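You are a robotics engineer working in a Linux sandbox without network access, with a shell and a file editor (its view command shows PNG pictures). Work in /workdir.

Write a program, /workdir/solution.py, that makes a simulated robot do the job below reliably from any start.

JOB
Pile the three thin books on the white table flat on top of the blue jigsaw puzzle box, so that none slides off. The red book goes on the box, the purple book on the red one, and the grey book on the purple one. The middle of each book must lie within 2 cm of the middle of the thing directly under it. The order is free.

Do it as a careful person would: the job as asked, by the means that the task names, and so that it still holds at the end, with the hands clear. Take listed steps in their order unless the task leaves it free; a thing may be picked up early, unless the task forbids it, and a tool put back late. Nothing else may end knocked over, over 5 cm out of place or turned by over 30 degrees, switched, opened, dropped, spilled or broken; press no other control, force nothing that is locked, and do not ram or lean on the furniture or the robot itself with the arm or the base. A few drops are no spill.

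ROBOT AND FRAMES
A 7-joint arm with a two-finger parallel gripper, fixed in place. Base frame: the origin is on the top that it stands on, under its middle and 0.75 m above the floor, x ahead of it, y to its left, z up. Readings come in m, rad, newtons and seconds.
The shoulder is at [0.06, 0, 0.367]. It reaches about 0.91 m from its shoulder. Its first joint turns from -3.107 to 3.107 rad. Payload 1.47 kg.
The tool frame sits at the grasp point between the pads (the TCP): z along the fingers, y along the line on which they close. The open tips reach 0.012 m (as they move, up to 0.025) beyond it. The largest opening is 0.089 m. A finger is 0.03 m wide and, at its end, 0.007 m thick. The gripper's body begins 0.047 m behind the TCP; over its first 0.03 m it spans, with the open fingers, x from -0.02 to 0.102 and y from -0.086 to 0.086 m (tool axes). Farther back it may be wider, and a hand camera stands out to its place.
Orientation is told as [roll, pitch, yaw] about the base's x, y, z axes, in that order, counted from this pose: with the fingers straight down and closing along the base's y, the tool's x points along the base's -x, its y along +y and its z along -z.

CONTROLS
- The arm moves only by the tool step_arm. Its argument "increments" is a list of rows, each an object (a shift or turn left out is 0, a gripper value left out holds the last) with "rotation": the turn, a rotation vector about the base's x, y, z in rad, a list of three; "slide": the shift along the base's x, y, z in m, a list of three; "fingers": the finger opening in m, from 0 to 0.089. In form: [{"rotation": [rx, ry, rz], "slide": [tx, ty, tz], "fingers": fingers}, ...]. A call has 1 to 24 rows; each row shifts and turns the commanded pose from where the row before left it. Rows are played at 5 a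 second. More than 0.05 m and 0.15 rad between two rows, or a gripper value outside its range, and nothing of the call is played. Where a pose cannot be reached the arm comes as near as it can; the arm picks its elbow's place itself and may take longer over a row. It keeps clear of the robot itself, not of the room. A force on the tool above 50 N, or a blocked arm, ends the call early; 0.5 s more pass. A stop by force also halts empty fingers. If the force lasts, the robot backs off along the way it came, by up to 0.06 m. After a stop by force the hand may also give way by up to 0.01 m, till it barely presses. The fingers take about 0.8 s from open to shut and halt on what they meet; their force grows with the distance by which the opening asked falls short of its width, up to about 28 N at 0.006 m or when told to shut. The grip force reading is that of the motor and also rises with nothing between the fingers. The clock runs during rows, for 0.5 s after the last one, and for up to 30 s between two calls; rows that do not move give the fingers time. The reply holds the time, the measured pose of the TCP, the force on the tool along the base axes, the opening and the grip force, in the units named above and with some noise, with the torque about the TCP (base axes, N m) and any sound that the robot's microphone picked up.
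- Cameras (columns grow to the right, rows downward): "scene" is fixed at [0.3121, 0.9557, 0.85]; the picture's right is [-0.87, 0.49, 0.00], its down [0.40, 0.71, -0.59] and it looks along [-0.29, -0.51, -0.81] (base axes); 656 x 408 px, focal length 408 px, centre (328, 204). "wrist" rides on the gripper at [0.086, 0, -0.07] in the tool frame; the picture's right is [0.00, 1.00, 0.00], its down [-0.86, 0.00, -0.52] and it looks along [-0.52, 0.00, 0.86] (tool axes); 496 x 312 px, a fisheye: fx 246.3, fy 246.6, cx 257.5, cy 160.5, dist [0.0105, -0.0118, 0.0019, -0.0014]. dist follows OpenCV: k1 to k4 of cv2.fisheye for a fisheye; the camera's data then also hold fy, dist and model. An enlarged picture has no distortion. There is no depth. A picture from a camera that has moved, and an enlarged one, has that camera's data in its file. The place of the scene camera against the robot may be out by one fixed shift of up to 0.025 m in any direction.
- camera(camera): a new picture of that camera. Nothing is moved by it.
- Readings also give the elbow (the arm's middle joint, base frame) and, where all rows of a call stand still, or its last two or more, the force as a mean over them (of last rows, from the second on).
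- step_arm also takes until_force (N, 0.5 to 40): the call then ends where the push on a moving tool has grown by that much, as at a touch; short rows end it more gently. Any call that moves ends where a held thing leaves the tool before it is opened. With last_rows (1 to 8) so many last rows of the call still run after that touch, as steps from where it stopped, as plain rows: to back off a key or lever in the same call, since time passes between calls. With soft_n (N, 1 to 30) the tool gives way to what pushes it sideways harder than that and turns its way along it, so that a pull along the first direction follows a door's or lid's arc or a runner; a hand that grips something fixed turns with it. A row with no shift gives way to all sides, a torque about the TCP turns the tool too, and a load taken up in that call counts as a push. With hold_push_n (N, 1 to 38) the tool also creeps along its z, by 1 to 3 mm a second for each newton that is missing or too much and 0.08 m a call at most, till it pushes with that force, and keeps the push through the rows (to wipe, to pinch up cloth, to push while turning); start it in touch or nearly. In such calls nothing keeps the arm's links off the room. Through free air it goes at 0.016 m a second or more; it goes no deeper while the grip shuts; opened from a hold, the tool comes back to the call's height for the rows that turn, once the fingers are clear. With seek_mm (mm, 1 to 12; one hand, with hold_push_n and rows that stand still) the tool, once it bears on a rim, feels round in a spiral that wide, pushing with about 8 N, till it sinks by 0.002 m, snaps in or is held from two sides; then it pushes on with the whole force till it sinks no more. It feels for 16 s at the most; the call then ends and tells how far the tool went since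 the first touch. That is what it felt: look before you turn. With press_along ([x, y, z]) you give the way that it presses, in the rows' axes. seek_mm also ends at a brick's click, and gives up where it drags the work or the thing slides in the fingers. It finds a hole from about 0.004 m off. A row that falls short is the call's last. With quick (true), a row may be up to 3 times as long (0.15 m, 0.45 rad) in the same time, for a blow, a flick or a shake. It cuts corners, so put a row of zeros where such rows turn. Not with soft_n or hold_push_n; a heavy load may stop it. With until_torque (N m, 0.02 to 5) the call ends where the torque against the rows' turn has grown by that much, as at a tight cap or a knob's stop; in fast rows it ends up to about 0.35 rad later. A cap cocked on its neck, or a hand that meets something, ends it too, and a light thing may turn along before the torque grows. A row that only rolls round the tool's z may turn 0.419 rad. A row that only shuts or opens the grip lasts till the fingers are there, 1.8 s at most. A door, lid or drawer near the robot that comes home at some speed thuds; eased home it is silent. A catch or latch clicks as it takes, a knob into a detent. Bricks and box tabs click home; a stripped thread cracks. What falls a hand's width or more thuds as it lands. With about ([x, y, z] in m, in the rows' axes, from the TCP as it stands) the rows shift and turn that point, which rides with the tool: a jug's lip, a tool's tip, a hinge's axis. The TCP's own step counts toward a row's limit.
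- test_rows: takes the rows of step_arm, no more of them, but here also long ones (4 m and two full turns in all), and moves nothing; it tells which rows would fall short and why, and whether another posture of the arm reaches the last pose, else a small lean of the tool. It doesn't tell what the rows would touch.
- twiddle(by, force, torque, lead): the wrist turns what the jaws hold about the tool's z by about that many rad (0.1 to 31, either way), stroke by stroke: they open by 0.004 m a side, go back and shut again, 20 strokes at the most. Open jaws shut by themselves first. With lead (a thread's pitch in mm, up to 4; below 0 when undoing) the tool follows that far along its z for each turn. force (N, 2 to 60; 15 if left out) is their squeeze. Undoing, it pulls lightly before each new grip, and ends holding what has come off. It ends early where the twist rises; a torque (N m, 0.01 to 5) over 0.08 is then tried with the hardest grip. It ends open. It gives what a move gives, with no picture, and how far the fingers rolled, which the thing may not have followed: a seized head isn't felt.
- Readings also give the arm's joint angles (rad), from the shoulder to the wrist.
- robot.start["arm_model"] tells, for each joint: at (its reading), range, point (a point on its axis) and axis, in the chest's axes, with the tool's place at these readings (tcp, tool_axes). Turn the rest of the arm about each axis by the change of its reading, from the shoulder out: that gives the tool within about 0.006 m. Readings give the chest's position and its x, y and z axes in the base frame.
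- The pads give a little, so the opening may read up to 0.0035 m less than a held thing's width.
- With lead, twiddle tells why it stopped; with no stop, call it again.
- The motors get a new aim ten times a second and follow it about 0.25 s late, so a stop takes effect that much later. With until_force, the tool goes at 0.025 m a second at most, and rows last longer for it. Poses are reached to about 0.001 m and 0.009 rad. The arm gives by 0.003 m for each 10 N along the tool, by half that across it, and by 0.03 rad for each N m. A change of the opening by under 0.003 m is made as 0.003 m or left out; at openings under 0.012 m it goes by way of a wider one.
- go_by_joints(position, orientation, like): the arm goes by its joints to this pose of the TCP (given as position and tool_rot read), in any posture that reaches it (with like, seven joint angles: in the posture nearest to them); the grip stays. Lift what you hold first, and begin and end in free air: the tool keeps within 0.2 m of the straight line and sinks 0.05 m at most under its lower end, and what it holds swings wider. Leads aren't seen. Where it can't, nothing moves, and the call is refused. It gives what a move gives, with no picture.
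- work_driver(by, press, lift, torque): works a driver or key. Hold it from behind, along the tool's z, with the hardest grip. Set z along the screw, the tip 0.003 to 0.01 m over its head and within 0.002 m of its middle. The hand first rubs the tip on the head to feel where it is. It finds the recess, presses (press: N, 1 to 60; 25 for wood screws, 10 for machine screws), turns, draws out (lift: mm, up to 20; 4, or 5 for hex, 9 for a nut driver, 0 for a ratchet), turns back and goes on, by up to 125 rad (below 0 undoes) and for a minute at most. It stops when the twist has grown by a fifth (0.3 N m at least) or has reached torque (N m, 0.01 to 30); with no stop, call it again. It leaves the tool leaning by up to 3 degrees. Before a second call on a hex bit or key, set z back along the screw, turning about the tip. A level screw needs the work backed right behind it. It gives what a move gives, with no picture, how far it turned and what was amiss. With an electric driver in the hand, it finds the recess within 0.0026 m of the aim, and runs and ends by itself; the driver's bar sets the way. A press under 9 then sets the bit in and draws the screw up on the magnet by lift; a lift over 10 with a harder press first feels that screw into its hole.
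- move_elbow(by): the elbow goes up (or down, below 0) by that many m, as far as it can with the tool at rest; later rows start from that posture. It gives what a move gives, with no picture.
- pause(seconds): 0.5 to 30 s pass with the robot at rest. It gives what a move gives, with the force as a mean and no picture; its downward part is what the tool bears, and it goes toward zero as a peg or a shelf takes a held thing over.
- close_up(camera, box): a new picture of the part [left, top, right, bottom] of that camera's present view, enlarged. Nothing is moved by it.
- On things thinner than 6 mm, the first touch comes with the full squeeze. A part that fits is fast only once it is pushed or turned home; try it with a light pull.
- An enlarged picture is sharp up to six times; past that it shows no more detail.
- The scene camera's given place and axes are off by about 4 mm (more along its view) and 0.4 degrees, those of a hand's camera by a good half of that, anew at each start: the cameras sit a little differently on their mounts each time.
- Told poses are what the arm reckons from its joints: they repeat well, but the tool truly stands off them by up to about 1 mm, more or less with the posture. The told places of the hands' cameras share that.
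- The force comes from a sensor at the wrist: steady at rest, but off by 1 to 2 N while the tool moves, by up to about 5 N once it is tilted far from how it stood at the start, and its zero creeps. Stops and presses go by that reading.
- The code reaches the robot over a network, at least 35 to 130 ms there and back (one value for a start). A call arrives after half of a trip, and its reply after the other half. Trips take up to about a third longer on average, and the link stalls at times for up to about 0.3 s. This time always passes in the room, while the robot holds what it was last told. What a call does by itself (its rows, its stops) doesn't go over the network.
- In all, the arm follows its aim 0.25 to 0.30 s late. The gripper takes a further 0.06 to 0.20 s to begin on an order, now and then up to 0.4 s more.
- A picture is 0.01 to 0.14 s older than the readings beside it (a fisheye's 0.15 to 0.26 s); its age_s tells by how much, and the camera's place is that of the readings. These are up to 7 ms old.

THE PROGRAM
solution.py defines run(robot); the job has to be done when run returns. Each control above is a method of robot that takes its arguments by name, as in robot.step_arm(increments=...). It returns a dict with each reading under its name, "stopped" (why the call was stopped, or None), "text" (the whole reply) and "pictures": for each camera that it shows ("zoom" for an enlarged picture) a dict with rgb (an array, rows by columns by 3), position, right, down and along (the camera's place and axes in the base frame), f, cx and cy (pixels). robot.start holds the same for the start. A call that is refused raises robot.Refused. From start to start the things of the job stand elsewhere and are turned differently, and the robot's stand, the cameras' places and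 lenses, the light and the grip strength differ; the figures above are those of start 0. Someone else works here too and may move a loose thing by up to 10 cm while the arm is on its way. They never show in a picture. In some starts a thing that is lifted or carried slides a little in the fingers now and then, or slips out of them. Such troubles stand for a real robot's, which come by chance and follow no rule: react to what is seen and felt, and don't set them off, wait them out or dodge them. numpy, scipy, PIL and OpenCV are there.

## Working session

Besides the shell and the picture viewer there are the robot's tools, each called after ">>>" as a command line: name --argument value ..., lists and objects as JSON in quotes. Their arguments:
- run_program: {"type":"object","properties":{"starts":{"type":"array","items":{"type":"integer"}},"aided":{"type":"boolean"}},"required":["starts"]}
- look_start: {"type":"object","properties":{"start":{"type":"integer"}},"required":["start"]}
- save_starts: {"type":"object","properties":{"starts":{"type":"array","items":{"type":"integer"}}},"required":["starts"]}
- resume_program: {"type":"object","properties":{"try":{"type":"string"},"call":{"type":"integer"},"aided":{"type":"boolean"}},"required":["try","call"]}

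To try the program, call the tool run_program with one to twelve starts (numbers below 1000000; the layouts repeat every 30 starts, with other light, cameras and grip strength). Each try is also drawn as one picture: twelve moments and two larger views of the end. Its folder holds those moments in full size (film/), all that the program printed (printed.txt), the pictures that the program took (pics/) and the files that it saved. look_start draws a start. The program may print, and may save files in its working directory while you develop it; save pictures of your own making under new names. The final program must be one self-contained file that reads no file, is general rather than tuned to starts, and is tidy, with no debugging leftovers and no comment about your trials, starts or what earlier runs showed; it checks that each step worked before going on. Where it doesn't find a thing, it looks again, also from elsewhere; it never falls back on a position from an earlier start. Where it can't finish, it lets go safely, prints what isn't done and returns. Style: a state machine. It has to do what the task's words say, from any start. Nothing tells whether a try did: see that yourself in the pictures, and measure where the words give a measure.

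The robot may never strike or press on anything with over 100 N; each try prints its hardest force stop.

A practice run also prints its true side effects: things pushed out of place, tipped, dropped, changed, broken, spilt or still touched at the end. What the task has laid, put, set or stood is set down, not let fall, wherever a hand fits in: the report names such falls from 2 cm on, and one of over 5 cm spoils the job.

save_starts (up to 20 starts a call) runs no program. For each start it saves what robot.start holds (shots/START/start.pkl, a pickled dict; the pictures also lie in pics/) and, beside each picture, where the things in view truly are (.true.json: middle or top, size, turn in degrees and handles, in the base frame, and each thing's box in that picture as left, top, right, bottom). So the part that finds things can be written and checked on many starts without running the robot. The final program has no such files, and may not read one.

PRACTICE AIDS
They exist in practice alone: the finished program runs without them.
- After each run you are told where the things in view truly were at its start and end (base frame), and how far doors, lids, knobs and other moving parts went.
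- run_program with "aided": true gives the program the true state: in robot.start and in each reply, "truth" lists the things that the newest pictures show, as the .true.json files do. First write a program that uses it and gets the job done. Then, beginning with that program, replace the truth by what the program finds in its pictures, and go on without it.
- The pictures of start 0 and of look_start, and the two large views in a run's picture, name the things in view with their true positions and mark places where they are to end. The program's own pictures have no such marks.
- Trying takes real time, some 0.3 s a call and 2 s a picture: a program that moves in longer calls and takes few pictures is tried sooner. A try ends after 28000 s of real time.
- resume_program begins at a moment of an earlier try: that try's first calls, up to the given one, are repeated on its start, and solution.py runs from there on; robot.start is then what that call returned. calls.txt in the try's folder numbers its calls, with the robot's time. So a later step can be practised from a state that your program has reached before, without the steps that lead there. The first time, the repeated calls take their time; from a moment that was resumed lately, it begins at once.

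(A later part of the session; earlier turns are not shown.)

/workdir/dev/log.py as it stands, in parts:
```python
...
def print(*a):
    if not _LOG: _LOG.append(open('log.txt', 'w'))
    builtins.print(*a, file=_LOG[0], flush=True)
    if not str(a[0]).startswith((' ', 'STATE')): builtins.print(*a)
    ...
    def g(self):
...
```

```bash
cd /workdir && cat > dev/g1.py <<'EOF'
import re,glob,sys,numpy as np
pat=re.compile(r'^\s+([\d.]+) (\w+) (\{.*?\}) p(\[.*?\]) r(\[.*?\]) F(\[.*?\]) M(\[.*?\]) w([\d.]+) g(\d+)')
for d in sorted(glob.glob('runs/0*')):
    if int(d[5:8])<int(sys.argv[1]): continue
    try: L=open(d+'/log.txt').read().split('\n')
    except: continue
    st=None; cur=None; last=None
    def out():
        if cur and cur['rows']:
            R=cur['rows']
            print(d[5:],cur['rank'],'g',R[0][3],'lever',' '.join('%.0f'%(1000*r[0]) for r in R),'| w',' '.join('%.1f'%(1000*r[1]) for r in R if abs(r[1]-R[0][1])>0.0004),'W %.1f'%R[0][2])
    for l in L:
        if l.startswith('STATE'):
            st=l.split()[1]
            if st=='lift': out(); cur=dict(rank=l.split()[2],rows=[],empty=emp)
            elif st not in('carry','drop') : out(); cur=None
        m=pat.match(l)
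        if m:
            F=np.array(eval(m[6]));M=np.array(eval(m[7]))
            if st=='grasp' and m[2]=='pause': emp=(F,M)
            if cur is not None and st in('lift','carry','drop'):
                f=F-cur['empty'][0]; mm=M-cur['empty'][1]
                W=[4.9,4.5,4.4][int(cur['rank'])]
                cur['rows'].append((np.hypot(mm[0],mm[1])/W,float(m[8]),-f[2],m[9]))
    out()
EOF
python3 dev/g1.py 11 | cut -c1-170
```

```text
011_start2 0 g 25 lever 53 58 65 63 69 | w  W 4.9
011_start2 1 g 26 lever 60 66 63 58 58 | w  W 4.8
011_start2 2 g 26 lever 47 63 68 68 59 62 | w  W 4.5
011_start3 0 g 28 lever 67 70 71 82 88 | w  W 4.5
011_start3 1 g 28 lever 59 71 64 62 69 83 77 | w  W 4.4
011_start3 2 g 28 lever 65 68 79 82 81 78 | w  W 4.1
011_start5 0 g 25 lever 71 59 76 68 76 72 | w  W 4.6
011_start5 1 g 25 lever 73 58 60 49 56 49 58 | w  W 3.8
011_start5 2 g 25 lever 52 52 59 70 63 65 | w  W 4.4
011_start6 0 g 20 lever 76 64 72 68 64 67 | w  W 4.0
011_start6 1 g 20 lever 62 72 71 72 75 56 70 | w  W 4.3
011_start6 2 g 20 lever 53 59 59 63 69 61 48 | w  W 4.1
011_start8 0 g 22 lever 66 65 74 67 71 | w  W 4.5
011_start8 1 g 22 lever 53 58 67 75 85 82 81 85 | w  W 4.4
013_start10 0 g 25 lever 65 61 64 67 64 | w  W 4.4
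013_start10 1 g 26 lever 49 50 52 44 45 51 49 | w  W 4.5
013_start10 2 g 25 lever 63 65 61 73 63 58 | w  W 4.2
013_start12 0 g 21 lever 75 71 68 84 77 | w  W 4.0
013_start12 1 g 20 lever 65 71 68 64 63 56 62 | w  W 4.2
013_start12 1 g 21 lever 52 70 68 60 55 63 59 | w  W 4.4
013_start12 1 g 20 lever 65 64 58 56 58 61 | w  W 4.3
013_start12 1 g 21 lever 61 69 64 69 65 58 | w 22.6 22.6 22.6 22.6 W 4.4
013_start12 1 g 21 lever 48 66 64 64 60 59 | w 23.0 W 4.8
013_start12 1 g 21 lever 69 59 52 47 50 57 | w  W 4.0
013_start12 1 g 21 lever 54 67 58 61 58 61 53 60 | w  W 4.8
013_start12 1 g 21 lever 76 82 74 65 62 51 | w  W 3.9
013_start12 1 g 21 lever 61 53 | w  W 4.3
013_start12 1 g 21 lever 66 77 66 61 61 36 38 36 | w 22.6 22.6 22.6 22.6 W 4.2
013_start12 1 g 21 lever 54 55 | w  W 4.6
013_start12 1 g 21 lever 52 61 | w  W 4.7
013_start12 1 g 20 lever 65 60 71 66 60 45 45 38 | w  W 4.2
013_start12 1 g 21 lever 74 68 75 80 62 56 51 27 | w  W 3.9
013_start13 0 g 28 lever 61 64 66 74 78 | w  W 4.7
013_start13 1 g 28 lever 56 64 72 75 91 82 92 | w  W 4.7
013_start13 2 g 28 lever 55 61 65 73 73 83 77 | w  W 4.5
013_start2 0 g 26 lever 69 74 63 81 63 | w  W 4.5
013_start2 1 g 26 lever 36 43 61 61 70 | w  W 5.1
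013_start2 2 g 26 lever 69 55 59 66 66 | w  W 3.7
013_start3 0 g 28 lever 79 72 81 92 84 | w 26.7 26.4 26.4 W 4.4
013_start3 1 g 28 lever 52 63 58 65 67 | w  W 4.4
013_start3 2 g 28 lever 50 55 65 78 80 | w  W 4.3
013_start8 0 g 23 lever 63 68 78 69 64 67 | w  W 4.6
013_start8 1 g 22 lever 63 65 68 73 73 78 85 80 83 | w  W 4.7
013_start8 2 g 23 lever 59 60 63 63 61 63 | w  W 4.2
013_start9 0 g 20 lever 58 60 57 65 50 51 50 | w  W 4.9
013_start9 1 g 21 lever 57 58 55 64 61 55 56 | w  W 4.2
013_start9 2 g 21 lever 76 68 64 68 55 60 58 62 | w  W 3.9
014_start12 0 g 20 lever 54 65 61 68 58 61 | w  W 5.1
014_start12 1 g 21 lever 61 62 57 58 58 56 63 | w  W 4.3
014_start12 2 g 21 lever 52 63 65 61 74 72 | w  W 4.5
014_start14 0 g 28 lever 74 71 84 67 | w  W 4.4
014_start14 1 g 5 lever 42 80 66 75 85 | w 22.9 22.9 22.9 22.9 W 3.1
014_start15 0 g 27 lever 68 75 68 77 76 | w  W 4.5
014_start15 1 g 28 lever 68 55 64 65 65 72 74 | w  W 3.9
014_start15 2 g 28 lever 57 68 79 74 46 49 | w  W 4.6
014_start16 0 g 22 lever 68 76 73 70 65 74 | w  W 4.7
014_start16 1 g 22 lever 50 52 61 57 65 66 76 | w  W 4.6
014_start16 2 g 22 lever 68 76 85 83 86 | w  W 4.5
014_start17 0 g 28 lever 86 75 79 74 84 76 92 84 80 | w  W 4.4
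014_start17 1 g 28 lever 58 60 58 68 64 65 65 69 | w  W 4.3
014_start17 2 g 28 lever 57 64 71 68 61 63 50 59 | w  W 4.4
014_start18 0 g 27 lever 70 70 73 76 82 | w  W 4.8
014_start18 1 g 28 lever 67 72 64 61 73 | w  W 4.0
014_start18 2 g 28 lever 55 64 59 64 51 61 54 59 | w  W 4.4
014_start19 0 g 28 lever 68 65 52 58 53 54 | w  W 4.3
014_start19 1 g 28 lever 57 57 61 52 44 36 28 | w  W 4.5
014_start19 2 g 28 lever 94 74 68 71 58 65 62 58 71 | w  W 2.9
014_start20 0 g 28 lever 72 78 75 83 106 104 | w  W 4.6
014_start20 1 g 28 lever 70 70 53 34 27 18 18 13 | w  W 4.0
014_start20 2 g 28 lever 66 66 66 76 94 88 101 | w  W 4.5
014_start21 0 g 24 lever 89 80 80 85 81 | w  W 3.6
014_start21 1 g 24 lever 63 58 60 60 68 | w  W 4.3
014_start21 2 g 24 lever 55 63 48 55 60 | w  W 4.4
014_start22 0 g 28 lever 71 74 81 63 53 | w  W 4.6
014_start22 1 g 28 lever 68 74 42 79 | w 0.0 W 3.9
014_start22 1 g 28 lever 41 47 24 52 89 95 97 | w  W 4.6
014_start22 1 g 28 lever 54 58 49 51 31 99 102 118 | w  W 4.4
014_start22 1 g 28 lever 69 64 32 33 49 109 104 96 | w  W 4.1
014_start22 1 g 28 lever 66 69 49 51 87 150 147 154 | w  W 4.2
014_start22 1 g 28 lever 68 65 63 57 83 131 142 149 | w  W 4.3
014_start22 1 g 28 lever 66 71 58 63 88 96 154 138 150 | w  W 4.0
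014_start22 1 g 28 lever 68 65 | w  W 3.5
014_start22 1 g 28 lever 65 69 47 49 91 144 150 161 | w  W 4.3
014_start22 1 g 22 lever 60 65 50 50 70 80 120 132 145 | w  W 4.2
014_start22 1 g 28 lever 48 46 42 82 | w 0.0 W 4.5
014_start22 1 g 28 lever 72 55 49 22 64 56 84 | w  W 3.2
014_start22 1 g 28 lever 54 66 54 56 61 122 113 115 | w  W 4.8
014_start22 1 g 28 lever 64 66 | w  W 4.4
014_start24 0 g 28 lever 62 65 71 71 65 | w  W 4.8
014_start24 1 g 28 lever 53 58 62 65 62 | w  W 4.5
014_start24 2 g 28 lever 71 66 63 63 56 59 59 | w  W 3.9
014_start4 0 g 20 lever 69 72 8 | w 0.0 W 4.8
014_start4 0 g 20 lever 55 66 58 58 60 57 63 | w  W 5.1
014_start4 1 g 3 lever 36 67 74 79 90 96 | w 22.8 25.2 22.8 22.8 W 2.4
014_start4 2 g 20 lever 66 66 59 57 61 50 70 | w  W 4.3
015_start25 0 g 28 lever 62 58 65 67 9 83 | w 88.7 27.2 W 4.4
015_start26 0 g 28 lever 75 77 85 76 18 11 | w 88.8 0.0 W 4.7
015_start26 0 g 28 lever 71 71 78 78 5 8 | w 88.8 0.0 W 4.7
015_start27 0 g 28 lever 70 68 73 78 82 2 60 | w 88.8 26.0 W 4.8
016_start25 0 g 28 lever 72 65 68 67 16 79 | w 88.7 W 4.5
016_start25 0 g 3 lever 30 79 81 75 2 3 | w 22.9 22.9 22.9 88.7 0.0 W 3.5
016_start26 0 g 28 lever 72 77 85 91 22 6 | w 27.5 27.2 88.8 24.8 W 4.5
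016_start26 0 g 28 lever 69 65 72 76 74 2 4 | w 88.8 0.0 W 4.3
016_start27 0 g 28 lever 65 62 69 68 72 74 74 12 100 | w 88.8 W 4.9
016_start27 0 g 28 lever 63 65 65 66 68 10 2 | w 88.8 0.0 W 4.6
017_start25 0 g 28 lever 71 71 72 74 53 12 15 | w 88.4 0.0 W 4.7
017_start25 0 g 28 lever 84 98 100 110 110 11 14 | w 88.7 0.0 W 4.9
017_start26 0 g 28 lever 79 80 79 73 15 14 | w 88.8 0.0 W 4.1
017_start26 0 g 20 lever 93 78 79 73 83 13 14 | w 22.7 22.7 22.7 22.7 88.8 0.0 W 4.7
017_start26 0 g 28 lever 62 70 84 90 84 | w 26.9 26.9 26.4 W 5.0
017_start26 0 g 28 lever 87 77 87 87 84 | w  W 4.1
017_start26 1 g 28 lever 61 62 64 60 61 91 18 14 | w 23.2 88.8 0.0 W 4.4
017_start26 1 g 28 lever 99 96 99 99 108 22 21 | w 88.8 0.0 W 3.7
017_start27 0 g 28 lever 72 65 63 72 71 168 21 21 | w 88.8 0.0 W 4.6
017_start27 0 g 28 lever 67 70 76 69 71 70 121 19 19 | w 88.8 0.0 W 4.9
017_start27 0 g 28 lever 59 71 75 73 67 63 66 | w  W 5.2
017_start27 1 g 28 lever 75 67 61 54 59 53 52 54 265 42 33 | w 88.8 0.0 W 3.7
017_start27 1 g 28 lever 98 96 98 93 78 14 16 | w 88.8 0.0 W 3.7
017_start27 1 g 27 lever 92 97 93 84 91 95 91 96 96 99 | w  W 4.2
017_start27 2 g 27 lever 52 58 61 61 61 66 59 49 29 22 | w 88.8 0.0 W 3.9
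017_start27 2 g 28 lever 60 59 62 64 63 63 41 32 33 | w 88.8 0.0 W 4.3
017_start27 2 g 28 lever 64 69 74 66 67 77 66 | w  W 4.3
017_start28 0 g 24 lever 74 79 79 82 78 225 16 14 | w 23.2 88.8 0.0 W 4.7
017_start28 0 g 24 lever 93 97 102 104 95 13 14 | w 88.8 0.0 W 4.5
017_start28 0 g 24 lever 88 84 90 76 85 80 78 80 | w  W 4.8
017_start28 1 g 24 lever 69 66 57 74 65 79 14 11 | w 88.8 0.0 W 4.1
017_start28 1 g 24 lever 66 85 64 77 69 225 22 91 | w 23.7 88.8 23.2 W 4.2
017_start28 1 g 24 lever 59 56 51 49 61 63 62 | w  W 4.1
017_start28 2 g 24 lever 53 64 69 66 68 77 196 16 15 | w 88.8 0.0 W 4.2
017_start28 2 g 24 lever 74 60 70 73 70 76 66 54 13 14 | w 88.8 0.0 W 3.8
017_start28 2 g 24 lever 50 56 55 62 54 60 66 65 | w  W 4.7
018_start25 0 g 28 lever 93 98 101 | w 29.5 W 4.5
018_start26 0 g 28 lever 78 69 71 76 91 16 13 | w 88.8 0.0 W 4.4
018_start26 0 g 28 lever 61 64 68 65 61 69 17 6 | w 88.8 0.0 W 4.6
018_start26 0 g 28 lever 78 76 85 46 61 | w 26.9 26.4 25.9 W 4.5
018_start26 1 g 28 lever 69 68 71 71 58 64 18 20 | w 88.8 0.0 W 4.2
018_start26 1 g 28 lever 69 64 68 66 62 | w  W 4.5
018_start26 2 g 28 lever 63 64 70 81 71 27 26 | w 88.8 0.0 W 4.4
018_start26 2 g 28 lever 59 55 66 70 71 | w  W 4.4
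018_start28 0 g 24 lever 74 71 62 80 73 184 22 13 | w 23.2 88.8 0.0 W 4.5
018_start28 0 g 24 lever 69 67 70 75 63 16 22 | w 88.8 0.0 W 4.7
018_start28 0 g 24 lever 68 65 65 71 69 66 | w  W 4.5
018_start28 1 g 24 lever 57 61 65 63 67 65 11 13 | w 88.8 0.0 W 4.6
018_start28 1 g 24 lever 52 58 70 82 92 77 68 74 | w  W 4.6
018_start28 2 g 23 lever 61 66 60 57 71 63 68 11 9 | w 88.8 0.0 W 4.3
018_start28 2 g 24 lever 74 62 70 78 63 70 69 69 67 69 | w  W 3.5
018_start29 0 g 28 lever 75 74 68 58 61 189 13 10 | w 23.2 88.5 0.0 W 4.5
018_start29 0 g 28 lever 62 66 73 66 72 155 2 0 | w 23.2 88.8 0.0 W 4.6
018_start29 0 g 28 lever 76 77 78 77 78 71 | w  W 4.3
018_start29 1 g 28 lever 55 58 49 47 47 53 49 2 8 | w 88.8 0.0 W 4.5
018_start29 1 g 28 lever 62 55 62 52 56 58 59 | w  W 4.3
018_start29 2 g 28 lever 71 69 66 63 51 62 17 13 | w 88.8 0.0 W 4.2
018_start29 2 g 28 lever 73 77 91 76 74 84 | w  W 3.9
```

```bash
cd /workdir && show(){ grep -v refine $1/log.txt | awk -v pat="$2" '{a[NR]=$0} END{for(i=1;i<=NR;i++) if(a[i]~pat){for(j=i-'$3';j<=i+'$4';j++)print a[j]; exit}}' | cut -c1-200 | sed 's/ q\[.*\]//' ; echo; }; show runs/014_start14 " g5 " 5 10; show runs/014_start4 " g3 " 5 14; show runs/016_start25 " g3 " 5 6; show runs/013_start3 "w0.0267" 6 16; show runs/018_start26 "w0.0269" 6 18
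```

```text
    178.8 pause {} p[0.3119, -0.1065, 0.0106] r[1.573, 0.004, 1.058] F[0.7, 0.2, -0.2] M[0.04, 0.02, 0.13] w0.0548 g0 
      picture 33 scene [('red', [0.23, 0.296, 0.071], 90), ('jig', [0.228, 0.297, 0.03], 0), ('pur', [0.286, -0.043, 0.012], 90), ('gre', [0.682, 0.386, 0.011], 90)]
    180.5 step_arm {'n': 1} p[0.3124, -0.1068, 0.0116] r[1.576, 0.002, 1.059] F[1.3, -0.6, 2.4] M[0.27, 0.25, 0.07] w0.0229 g28 
  END grasp cpu 0.5 red[0.23  0.294 0.072] 47 err[ 0 -2  1] pur[ 0.288 -0.041  0.011] 46 err[ 2  2 -1] jig[0.227 0.299 0.03 ] -28 err[-1  2  0] gre[0.682 0.387 0.011] 45 err[0 1 0]
STATE lift 1
    181.7 step_arm {'n': 3} p[0.3124, -0.1069, 0.0253] r[1.569, 0.005, 1.06] F[0.6, -0.2, -3.3] M[-0.1, -0.11, 0.1] w0.0261 g5 
    182.8 pause {} p[0.3125, -0.107, 0.0255] r[1.568, 0.005, 1.059] F[0.4, 0.3, -4.1] M[-0.28, -0.14, 0.12] w0.0229 g28 
  END lift cpu 0.0 red[0.23  0.294 0.072] 47 err[ 0 -2  1] pur[ 0.288 -0.041  0.025] 46 err[ 2  2 13] jig[0.227 0.299 0.03 ] -28 err[-1  2  0] gre[0.682 0.387 0.011] 45 err[0 1 0]
STATE carry 1
    185.7 step_arm {'n': 10} p[0.3036, -0.0739, 0.1609] r[1.562, 0.003, 1.035] F[0.4, -0.2, -4.5] M[-0.24, -0.08, 0.07] w0.0229 g28 
    188.3 step_arm {'n': 10} p[0.2636, 0.0894, 0.1605] r[1.51, 0.023, 0.919] F[0.7, -0.1, -4.2] M[-0.28, -0.09, 0.1] w0.0229 g28 
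    190.1 step_arm {'n': 6} p[0.2478, 0.1568, 0.1309] r[1.487, 0.023, 0.882] F[0.9, -0.1, -3.8] M[-0.32, -0.11, 0.1] w0.0229 g28 
      picture 34 scene [('red', [0.23, 0.296, 0.071], 90), ('jig', [0.228, 0.297, 0.03], 0), ('pur', [0.23, 0.227, 0.125], 90), ('gre', [0.682, 0.386, 0.011], 90)]
  END carry cpu 0.8 red[0.23  0.294 0.072] 47 err[ 0 -2  1] pur[0.236 0.226 0.125] 36 err[ 6 -1  0] jig[0.227 0.299 0.03 ] -28 err[-1  2  0] gre[0.682 0.387 0.011] 45 err[0 1 0]
STATE lay 1
    191.7 pause {} p[0.2475, 0.1567, 0.1312] r[1.489, 0.023, 0.882] F[0.8, -0.2, -3.9] M[-0.31, -0.1, 0.1] w0.0229 g28 

    392.9 pause {} p[0.2832, 0.2417, 0.0119] r[1.571, -0.002, -3.14] F[-0.6, -2.0, -2.5] M[-0.39, 0.06, 0.09] w0.0552 g0 
      picture 61 scene [('red', [0.557, -0.262, 0.071], 90), ('jig', [0.553, -0.26, 0.03], 0), ('pur', [0.282, 0.179, 0.012], 90), ('gre', [0.296, -0.039, 0.011], 90)]
    394.6 step_arm {'n': 1} p[0.2832, 0.2416, 0.0115] r[1.572, -0.002, -3.138] F[-0.4, -1.6, -2.5] M[-0.43, 0.05, 0.1] w0.0228 g20 
  END grasp cpu 0.1 red[ 0.559 -0.264  0.072] -32 err[ 2 -2  1] pur[0.284 0.179 0.012] -0 err[2 0 0] jig[ 0.554 -0.262  0.03 ] 56 err[ 1 -2  0] gre[ 0.296 -0.04   0.011] 4 err[ 0 -1  0]
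STATE lift 1
    395.8 step_arm {'n': 3} p[0.2835, 0.2431, 0.0273] r[1.567, 0.002, 3.134] F[-0.4, -1.6, -4.9] M[-0.23, 0.06, 0.03] w0.0260 g3 
    396.9 pause {} p[0.284, 0.2424, 0.0265] r[1.567, 0.002, 3.141] F[-0.7, -1.9, -6.7] M[-0.09, 0.05, 0.09] w0.0228 g20 
  END lift cpu 0.0 red[ 0.559 -0.264  0.072] -32 err[ 2 -2  1] pur[0.284 0.18  0.026] -0 err[ 2  1 14] jig[ 0.554 -0.262  0.03 ] 56 err[ 1 -2  0] gre[ 0.296 -0.04   0.011] 4 err[ 0 -1  0]
STATE carry 1
    400.0 step_arm {'n': 10} p[0.3117, 0.18, 0.1307] r[1.564, -0.007, -2.986] F[-0.5, -1.5, -6.7] M[-0.06, 0.03, 0.09] w0.0256 g20 
    402.9 step_arm {'n': 10} p[0.3813, 0.024, 0.1309] r[1.52, -0.009, -2.599] F[-0.3, -1.4, -6.9] M[-0.04, 0.0, 0.1] w0.0252 g20 
    405.5 step_arm {'n': 10} p[0.452, -0.1326, 0.1312] r[1.487, -0.007, -2.21] F[-0.2, -0.9, -6.5] M[0.01, 0.01, 0.03] w0.0228 g20 
    406.7 step_arm {'n': 3} p[0.4657, -0.1633, 0.1303] r[1.483, 0.001, -2.131] F[0.1, -0.9, -6.3] M[0.04, 0.06, 0.02] w0.0228 g20 
      picture 62 scene [('red', [0.557, -0.262, 0.071], 90), ('jig', [0.553, -0.26, 0.03], 0), ('pur', [0.524, -0.203, 0.123], 90), ('gre', [0.296, -0.039, 0.011], 90)]
  END carry cpu 0.5 red[ 0.559 -0.264  0.072] -32 err[ 2 -2  1] pur[ 0.519 -0.196  0.125] 58 err[-5  7  2] jig[ 0.554 -0.262  0.03 ] 56 err[ 1 -2  0] gre[ 0.296 -0.04   0.011] 4 err[ 0 -1  0]
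STATE lay 1
    408.0 pause {} p[0.4656, -0.1631, 0.1303] r[1.483, 0.001, -2.131] F[0.1, -1.0, -6.3] M[0.04, 0.06, 0.03] w0.0228 g20 
    410.5 step_arm {'until_force': 8, 'n': 9} p[0.4662, -0.1645, 0.106] r[1.492, 0.002, -2.131] F[-0.5, -0.8, -4.5] M[-0.15, -0.15, 0.0] w0.0228 g20 
    411.6 pause {} p[0.466, -0.1645, 0.1059] r[1.489, 0.002, -2.131] F[-0.1, -0.7, -5.3] M[-0.08, -0.11, 0.03] w0.0228 g20 
    412.6 step_arm {'until_force': 8, 'n': 2} p[0.4662, -0.1638, 0.1035] r[1.501, -0.002, -2.129] F[1.5, -1.2, -3.0] M[-0.12, -0.45, 0.06] w0.0228 g20 

    115.5 pause {} p[0.5737, 0.1341, 0.0117] r[-1.567, -0.002, -2.93] F[0.9, 0.3, -0.1] M[0.02, 0.0, 0.13] w0.0547 g0 
      picture 25 scene [('red', [0.539, 0.202, 0.012], 90), ('jig', [0.262, 0.377, 0.03], 0), ('pur', [0.325, 0.028, 0.012], 90), ('gre', [0.682, 0.386, 0.011], 90)]
    116.8 step_arm {'n': 1} p[0.5737, 0.1341, 0.0116] r[-1.567, -0.002, -2.93] F[1.2, 0.5, 0.0] M[-0.2, 0.07, 0.22] w0.0229 g28 
  END grasp cpu 0.1 red[0.54  0.202 0.012] 50 err[ 1  0 -1] pur[0.327 0.028 0.012] 45 err[ 2  0 -1] jig[0.262 0.376 0.03 ] 67 err[ 0 -1  0] gre[0.683 0.385 0.011] 45 err[ 1 -1  0]
STATE lift 0
    118.0 step_arm {'n': 3} p[0.5736, 0.1344, 0.0265] r[-1.569, 0.003, -2.931] F[0.8, 0.8, -3.6] M[-0.05, -0.13, 0.17] w0.0259 g3 
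    119.0 pause {} p[0.574, 0.1342, 0.0263] r[-1.565, 0.002, -2.932] F[0.5, 0.5, -4.6] M[-0.32, -0.18, 0.08] w0.0229 g28 
  END lift cpu 0.0 red[0.54  0.202 0.026] 50 err[ 1  0 14] pur[0.327 0.028 0.012] 45 err[ 2  0 -1] jig[0.262 0.376 0.03 ] 67 err[ 0 -1  0] gre[0.683 0.385 0.011] 45 err[ 1 -1  0]
STATE drop
    121.6 step_arm {'n': 10} p[0.6081, 0.1945, 0.1115] r[-1.565, -0.002, -2.936] F[0.8, 0.3, -4.5] M[-0.34, -0.17, 0.12] w0.0229 g28 
    123.0 step_arm {'n': 4} p[0.6428, 0.2549, 0.1112] r[-1.567, 0.0, -2.936] F[0.8, 0.5, -4.8] M[-0.31, -0.16, 0.14] w0.0229 g28 
    125.8 step_arm {'n': 3} p[0.6613, 0.1684, 0.1117] r[-1.569, 0.003, -2.927] F[0.8, 0.6, -0.2] M[0.03, 0.0, 0.14] w0.0887 g0 

  END grasp cpu 0.1 red[0.509 0.178 0.012] 57 err[ 2  2 -1] pur[0.326 0.027 0.012] 45 err[ 1 -1 -1] jig[0.392 0.448 0.03 ] -25 err[0 3 0] gre[0.685 0.389 0.011] 45 err[3 3 0]
STATE lift 0
     67.2 step_arm {'n': 3} p[0.5503, 0.1148, 0.0266] r[-1.564, -0.004, -2.988] F[-2.6, 0.8, -3.3] M[-0.5, -0.22, -0.39] w0.0229 g28 
     68.3 pause {} p[0.5502, 0.1147, 0.0267] r[-1.564, -0.004, -2.988] F[-2.6, 0.9, -3.6] M[-0.46, -0.22, -0.37] w0.0229 g28 
  END lift cpu 0.0 red[0.51  0.178 0.027] 57 err[ 3  2 15] pur[0.326 0.027 0.012] 45 err[ 1 -1 -1] jig[0.392 0.448 0.03 ] -25 err[0 3 0] gre[0.685 0.389 0.011] 45 err[3 3 0]
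STATE carry 0
     71.3 step_arm {'n': 10} p[0.545, 0.1809, 0.1085] r[-1.555, 0.014, -2.946] F[-2.6, 0.8, -3.6] M[-0.47, -0.27, -0.35] w0.0267 g28 
     73.9 step_arm {'n': 10} p[0.5318, 0.3501, 0.109] r[-1.506, 0.068, -2.841] F[-2.7, 0.7, -3.3] M[-0.46, -0.35, -0.36] w0.0264 g28 
     74.8 step_arm {'n': 1} p[0.5317, 0.3489, 0.1088] r[-1.506, 0.063, -2.831] F[-2.8, 0.8, -3.6] M[-0.42, -0.33, -0.36] w0.0264 g28 
      picture 18 scene [('red', [0.471, 0.401, 0.092], 89), ('jig', [0.392, 0.445, 0.03], 0), ('pur', [0.325, 0.028, 0.012], 90), ('gre', [0.682, 0.386, 0.011], 90)]
  END carry cpu 0.4 red[0.482 0.405 0.103] 66 err[11  4 11] pur[0.326 0.027 0.012] 45 err[ 1 -1 -1] jig[0.392 0.448 0.03 ] -25 err[0 3 0] gre[0.685 0.389 0.011] 45 err[3 3 0]
STATE lay 0
     76.1 pause {} p[0.532, 0.3485, 0.109] r[-1.506, 0.063, -2.833] F[-2.5, 0.8, -3.5] M[-0.43, -0.33, -0.33] w0.0264 g28 
     78.6 step_arm {'until_force': 8, 'n': 9} p[0.5329, 0.349, 0.0846] r[-1.524, 0.061, -2.842] F[-2.2, 0.0, -0.7] M[0.0, -0.07, -0.37] w0.0232 g28 
     79.7 pause {} p[0.5327, 0.3489, 0.0843] r[-1.524, 0.061, -2.843] F[-2.1, 0.0, -0.4] M[0.04, -0.06, -0.42] w0.0232 g28 
      picture 19 scene [('red', [0.472, 0.403, 0.078], 90), ('jig', [0.392, 0.445, 0.03], 0), ('pur', [0.325, 0.028, 0.012], 90), ('gre', [0.682, 0.386, 0.011], 90)]
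     81.0 step_arm {'n': 1} p[0.532, 0.35, 0.0827] r[-1.508, 0.063, -2.841] F[-3.1, 0.8, -1.0] M[-0.18, -0.07, -0.39] w0.0339 g1 
     82.2 step_arm {'n': 1} p[0.5315, 0.3507, 0.0833] r[-1.509, 0.063, -2.841] F[-3.6, 1.8, -1.0] M[-0.19, -0.03, -0.37] w0.0464 g1 
     83.3 step_arm {'n': 1} p[0.5325, 0.3492, 0.0834] r[-1.509, 0.063, -2.841] F[-2.8, 1.0, 1.2] M[-0.19, -0.05, -0.37] w0.0583 g0 
     84.4 pause {} p[0.5323, 0.3492, 0.0832] r[-1.509, 0.063, -2.841] F[-2.8, 0.8, 1.2] M[-0.19, -0.05, -0.37] w0.0583 g0 
     86.6 step_arm {'n': 4} p[0.5758, 0.3309, 0.0843] r[-1.509, 0.063, -2.841] F[-2.5, 0.9, 1.1] M[-0.19, -0.04, -0.33] w0.0583 g0 
     88.5 step_arm {'n': 6} p[0.5751, 0.3295, 0.1737] r[-1.508, 0.063, -2.837] F[-3.0, 1.0, 0.8] M[-0.16, -0.04, -0.39] w0.0583 g0 
     90.4 go_by_joints {'dq': 0.02} p[0.5746, 0.3305, 0.2424] r[-1.51, 0.063, -2.837] F[-2.8, 0.9, 1.2] M[-0.2, -0.05, -0.37] w0.0583 g0 

  END grasp cpu 0.2 red[0.445 0.129 0.011] 48 err[ 0  0 -1] pur[ 0.291 -0.005  0.012] 45 err[ 0  1 -1] jig[0.309 0.387 0.03 ] -80 err[-1  1  0] gre[0.647 0.351 0.011] 45 err[0 1 0]
STATE lift 0
    272.7 step_arm {'n': 3} p[0.5202, 0.1015, 0.0254] r[-1.566, 0.007, -2.964] F[-0.1, -0.3, -5.3] M[-0.03, -0.26, 0.02] w0.0227 g28 
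    273.7 pause {} p[0.5204, 0.1019, 0.0259] r[-1.569, 0.007, -2.964] F[0.1, -0.1, -5.5] M[-0.01, -0.26, 0.04] w0.0227 g28 
  END lift cpu 0.0 red[0.445 0.129 0.025] 48 err[ 0  0 13] pur[ 0.291 -0.005  0.012] 45 err[ 0  1 -1] jig[0.309 0.387 0.03 ] -80 err[-1  1  0] gre[0.647 0.351 0.011] 45 err[0 1 0]
STATE carry 0
    276.8 step_arm {'n': 10} p[0.504, 0.1646, 0.1096] r[-1.561, 0.019, -2.825] F[0.6, -0.6, -5.4] M[-0.07, -0.28, 0.08] w0.0269 g28 
    279.5 step_arm {'n': 10} p[0.4615, 0.3186, 0.1099] r[-1.522, 0.042, -2.487] F[0.0, -0.3, -4.5] M[0.02, -0.11, 0.07] w0.0264 g28 
    281.5 step_arm {'n': 7} p[0.4355, 0.4115, 0.1102] r[-1.505, 0.054, -2.276] F[0.3, -0.6, -4.0] M[-0.01, -0.18, 0.07] w0.0259 g28 
      picture 50 scene [('red', [0.347, 0.399, 0.091], 91), ('jig', [0.299, 0.399, 0.03], 0), ('pur', [0.291, -0.006, 0.012], 90), ('gre', [0.647, 0.35, 0.011], 90)]
  END carry cpu 0.5 red[0.36  0.385 0.104] 88 err[ 13 -14  13] pur[ 0.291 -0.005  0.012] 45 err[ 0  1 -1] jig[0.309 0.387 0.03 ] -80 err[ 10 -12   0] gre[0.647 0.351 0.011] 45 err[0 1 0]
STATE lay 0
    282.6 pause {} p[0.4356, 0.4114, 0.1102] r[-1.505, 0.054, -2.276] F[0.7, -0.3, -4.1] M[0.0, -0.18, 0.08] w0.0259 g28 
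    285.0 step_arm {'until_force': 8, 'n': 9} p[0.4356, 0.4113, 0.084] r[-1.512, 0.037, -2.264] F[2.4, -0.2, -0.1] M[-0.08, 0.51, 0.16] w0.0232 g28 
    286.1 pause {} p[0.4354, 0.4114, 0.0838] r[-1.512, 0.037, -2.264] F[2.7, -0.2, 0.2] M[-0.18, 0.58, 0.2] w0.0232 g28 
      picture 51 scene [('red', [0.345, 0.398, 0.077], 90), ('jig', [0.299, 0.399, 0.03], 0), ('pur', [0.291, -0.006, 0.012], 90), ('gre', [0.647, 0.35, 0.011], 90)]
    287.7 step_arm {'n': 1} p[0.4356, 0.412, 0.0837] r[-1.506, 0.035, -2.264] F[0.8, 0.3, -2.5] M[-0.03, 0.06, 0.03] w0.0339 g1 
    288.7 step_arm {'n': 1} p[0.435, 0.4113, 0.0837] r[-1.515, 0.033, -2.263] F[0.4, -0.1, -0.4] M[0.04, 0.09, 0.04] w0.0461 g0 
    289.9 step_arm {'n': 1} p[0.435, 0.4113, 0.0837] r[-1.515, 0.033, -2.263] F[0.5, -0.2, -0.4] M[0.04, 0.09, 0.03] w0.0579 g0 
    290.9 pause {} p[0.435, 0.4113, 0.0837] r[-1.515, 0.033, -2.263] F[0.4, -0.2, -0.4] M[0.04, 0.09, 0.03] w0.0579 g0 
    292.1 step_arm {'n': 3} p[0.4781, 0.41, 0.0837] r[-1.494, 0.072, -2.273] F[0.0, 0.1, -0.2] M[0.02, 0.07, 0.02] w0.0579 g0 
    294.1 step_arm {'n': 7} p[0.4773, 0.4095, 0.1749] r[-1.5, 0.054, -2.278] F[0.3, -0.1, -0.1] M[0.01, 0.08, 0.02] w0.0579 g0 
    295.2 go_by_joints {'dq': 0.02} p[0.4773, 0.41, 0.2451] r[-1.5, 0.054, -2.279] F[0.5, -0.2, -0.4] M[0.07, 0.12, 0.03] w0.0579 g0 
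    297.5 go_by_joints {'dq': 0.0} p[0.3414, 0.4089, 0.1848] r[0.065, -0.615, -3.098] F[0.8, 0.1, 0.3] M[0.01, 0.06, -0.01] w0.0579 g0 
    299.8 go_by_joints {'dq': 0.01} p[0.3179, 0.4184, 0.267] r[0.002, 0.363, 2.478] F[0.8, 0.3, -0.6] M[-0.04, 0.05, -0.03] w0.0579 g0 
```

```bash
cd /workdir && cat dev/sub.py dev/p5.py; echo ------; cat dev/p1.py; echo -----; cat dev/data.py
```

```text
def sub(p,*pairs):
    s=open(p).read()
    for a,b in pairs:
        assert s.count(a)==1,(p,a,s.count(a))
        s=s.replace(a,b)
    open(p,'w').write(s)
# random drops: play the planner until it has a pick.  p5.py a b seed
exec(open('dev/data.py').read())
import time,sys
def case(s,seed):
    rng=np.random.default_rng(seed*100+s)
    d,T=load(s);room=true_room(T);k=rng.integers(3);support=room.things[BOX.name]
    for m in BOOKS[:k]:
        support=room.things[m.name]=m.lying(support.centre,T[BOX.name].yaw+np.pi/2*(rng.random()<.3),support.top)
    book=room.things[BOOKS[k].name];p=min(book.centre@room.along,.5);origin=room.point(p,.03)
    for _ in range(300):
        f=rng.uniform(0.2,1);xy=origin*f+(1-f)*support.centre+rng.normal(0,.015,3)-.04*room.out
        t=room.settled(book.lying(xy,book.yaw+rng.uniform(-1.5,1.5)*(1.15-f),0))
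        if room.under(t) is not support and room.depth(t.centre)>.02 and t.axes[2,2]>.8: break
    room.things[t.name]=t
    return room,t.name,support.name,origin
def play(room,name,sname,origin):
    row=''
    for step in range(7):
        book,support=room.things[name],room.things[sname]
        plan=plan_step(room,book,support)
        if plan is None: return row+' FAIL',False
        if isinstance(plan,Pick): return row+' pick',True
        old=room.things[plan.name]
        if not plan_slide(room,old,plan): return row+' NOSLIDE',False
        row+=' %s%.2f'%(plan.name[:1],flat_distance(old.centre,plan.centre));room.move(old,plan)
    return row+' LOOP',False
def draw(room,name,text):
    im=np.full((400,400,3),255,np.uint8)
    px=lambda P:np.int32(np.c_[P@room.along*400+20,400-(room.depth(P)*400+60)])
    for b in STAND[:1]+room.others():
        cv2.polylines(im,[px(b.grid([-1,1],[-1,1],[-1])[[0,1,3,2]])],True,(0,0,255) if getattr(b,'name','')==name else (0,0,0))
    cv2.circle(im,tuple(map(int,px(SHOULDER[None])[0])),5,(255,0,0))
    cv2.line(im,(0,340),(400,340),(0,128,0));cv2.putText(im,text,(5,120),0,.6,(0,0,0));return im[100:]
if __name__=='__main__':
    cases=[tuple(map(int,a.split('/'))) for a in sys.argv[1:]] if '/' in sys.argv[1] else [(s,seed) for seed in map(int,sys.argv[3:]) for s in range(int(sys.argv[1]),int(sys.argv[2]))]
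    for s,seed in cases:
        room,name,sname,origin=case(s,seed);t=room.things[name];t0=time.time()
        head='%d/%d %s tilt %2.0f skew %3.0f'%(s,seed,name[:3],np.degrees(np.arccos(min(1,t.axes[2,2]))),np.degrees(wrap(t.yaw-bearing(room.along),np.pi)))
        row,ok=play(room,name,sname,origin)
        print(head,row,'%.0fs'%(time.time()-t0),flush=True)
        if not ok: cv2.imwrite('/tmp/fail_%d_%d.png'%(s,seed),draw(room,name,'%d/%d'%(s,seed)))
------
exec(open('dev/data.py').read())
import time,sys
mode=sys.argv[3] if len(sys.argv)>3 else ''
seed=int(sys.argv[4]) if len(sys.argv)>4 else 0
for s in range(int(sys.argv[1]),int(sys.argv[2])):
    rng=np.random.default_rng(seed*100+s)
    d,T=load(s);room=true_room(T);row='%2d'%s
    if mode=='move':
        while True:
            m=list(T.values())[rng.integers(4)];m=T['jigsaw box'] if rng.random()<.3 else m
            t=m.posed(m.centre+direction(rng.uniform(0,7))*rng.uniform(.05,.1),m.axes)
            if slide_is_free(room,t,t) and room.depth(t.centre)>0.045: room.things[t.name]=t;break
        row+=' '+m.name[:3]
    support=room.things[BOX.name]
    for m in BOOKS:
        t0=time.time();book=room.things[m.name];note=''
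        if mode=='drop':
            for k in range(200):
                f=rng.random();t=book.lying(room.point(.4,.03)*f+(1-f)*support.centre+rng.normal(0,.04,3),rng.uniform(0,7),0)
                if slide_is_free(room,t,t) and room.depth(t.centre)>0.02: book=room.things[m.name]=t;break
        if not plan_looks(book.centre,0.27,room.obstacles()): row+=' NOLOOK'
        r=plan_pick(room,book,support)
        if r is None:
            r=plan_pick(room,book,support,False);note+=' detour'
            if r and not plan_route(room,book,r.book): r=None
        if r is None:
            t=plan_making_room(room,book,support)
            if t is None: row+=' | NOPICK %.0fs'%(time.time()-t0);break
            note=' ROOM '+t.name[:3];room.things[t.name]=t;support=room.things[support.name];r=plan_pick(room,book,support)
        target,way,_=r;held=in_tool(target,way[-1]);lay,run=plan_transfer(room,held,way[-1],plan_layings(room,held,support))
        for t in plan_route(room,book,target) if target is not book else []:
            if not plan_slide(room,room.things[m.name],t): note+=' NOSLIDE'
            room.things[m.name]=t
        room.things[m.name]=lay.book
        if not plan_looks(lay.book.centre,0.27,room.obstacles()): row+=' NOLOOK2'
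        low=room.things[BOX.name]
        for b in BOOKS[:BOOKS.index(m)+1]:
            b=room.things[b.name];sh=(low.centre-b.centre)*[1,1,0]
            if np.linalg.norm(sh)>.005:
                if not plan_slide(room,b,b.moved(sh)): note+=' NOSLIDE2'+b.name[:3]
                for x in [b]+room.riders(b): room.things[x.name]=x.moved(sh)
            low=room.things[b.name]
        row+=' | ds%5.2f phi%3.0f c%.1f m%2.0f n%2d%s %.1fs'%((target.centre-book.centre)@room.along,np.degrees(np.arcsin(way[-1][1][:,2]@room.along)),lay.cost,lay.margin*1000,len(run),note,time.time()-t0)
        support=low
    print(row,flush=True)
-----
import json,pickle,glob
for f in sorted(glob.glob('src/[1-4]*.py')): exec(compile(open(f).read(),f,'exec'))
np.set_printoptions(precision=3,suppress=True,linewidth=200)
NAMES={'box of jigsaw puzzle':BOX,'book mountain roads':BOOKS[0],'book garden stories':BOOKS[1],'book desert cooking':BOOKS[2]}
def load(s):
    d=pickle.load(open(f'shots/{s}/start.pkl','rb'));T={}
    for t in json.load(open(f'shots/{s}/pics/000_scene.true.json'))['things']:
        if t['name'] in NAMES:
            m=NAMES[t['name']];T[m.name]=m.lying(t['centre'],np.radians(t['yaw']+(0 if m is BOX else 90)),0)
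    return d,T
def overlay(rgb,v,things,col=(0,255,0),k=1,im=None):
    if im is None: im=cv2.resize(np.ascontiguousarray(rgb[:,:,::-1]),None,fx=k,fy=k,interpolation=cv2.INTER_CUBIC)
    g=np.linspace(-1,1,15)
    for t in things:
        for P in (t.grid(g,[1],[1]),t.grid(g,[-1],[1]),t.grid([1],g,[1]),t.grid([-1],g,[1])):
            px,ok=v.project(P)
            if ok.sum()>1: cv2.polylines(im,[np.rint(((px[ok]+.5)*k-.5)*16).astype(np.int32)],False,col,1,cv2.LINE_AA,4)
    return im
def sheet(ims,cols,name='dev/a.png'):
    h=max(i.shape[0] for i in ims);w=max(i.shape[1] for i in ims)
    ims=[cv2.copyMakeBorder(i,0,h-i.shape[0],0,w-i.shape[1],0) for i in ims]
    while len(ims)%cols: ims.append(ims[0]*0)
    cv2.imwrite(name,np.vstack([np.hstack(ims[i:i+cols]) for i in range(0,len(ims),cols)]))
def true_room(T):
    room=Room();room.things=dict(T);r=T['red book'];n=r.axes[:,1]*np.sign(r.axes[:,1]@(r.centre-T['jigsaw box'].centre))
    room.set_edge(n,r.centre@n+0.05);return room
def loadview(f):
    d=pickle.load(open(f,'rb'));P=d['picture'];A=np.array([P['right'],P['down'],P['along']]).T;v=View(P,d['reading'],d['shift'] if d.get('own_axes') else (d['shift']+np.zeros(3))@A);v.rgb=d['picture']['rgb'];v.d=d
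    room=Room();M={m.name:m for m in (BOX,)+BOOKS}
    room.things={k:M[k].posed(*p) for k,p in (d['things'] or {}).items()}
    if d['edge'] and d['edge'][0] is not None: room.set_edge(*d['edge'])
    return v,room
def drawedge(im,v,e,col=(0,255,255),k=1):
    out,off=e;al=np.cross(UP,out);P=out*off+al*np.linspace(-1,1,200)[:,None];px,ok=v.project(P)
    if ok.sum()>1: cv2.polylines(im,[np.rint(((px[ok]+.5)*k-.5)*16).astype(np.int32)],False,col,1,cv2.LINE_AA,4)
```

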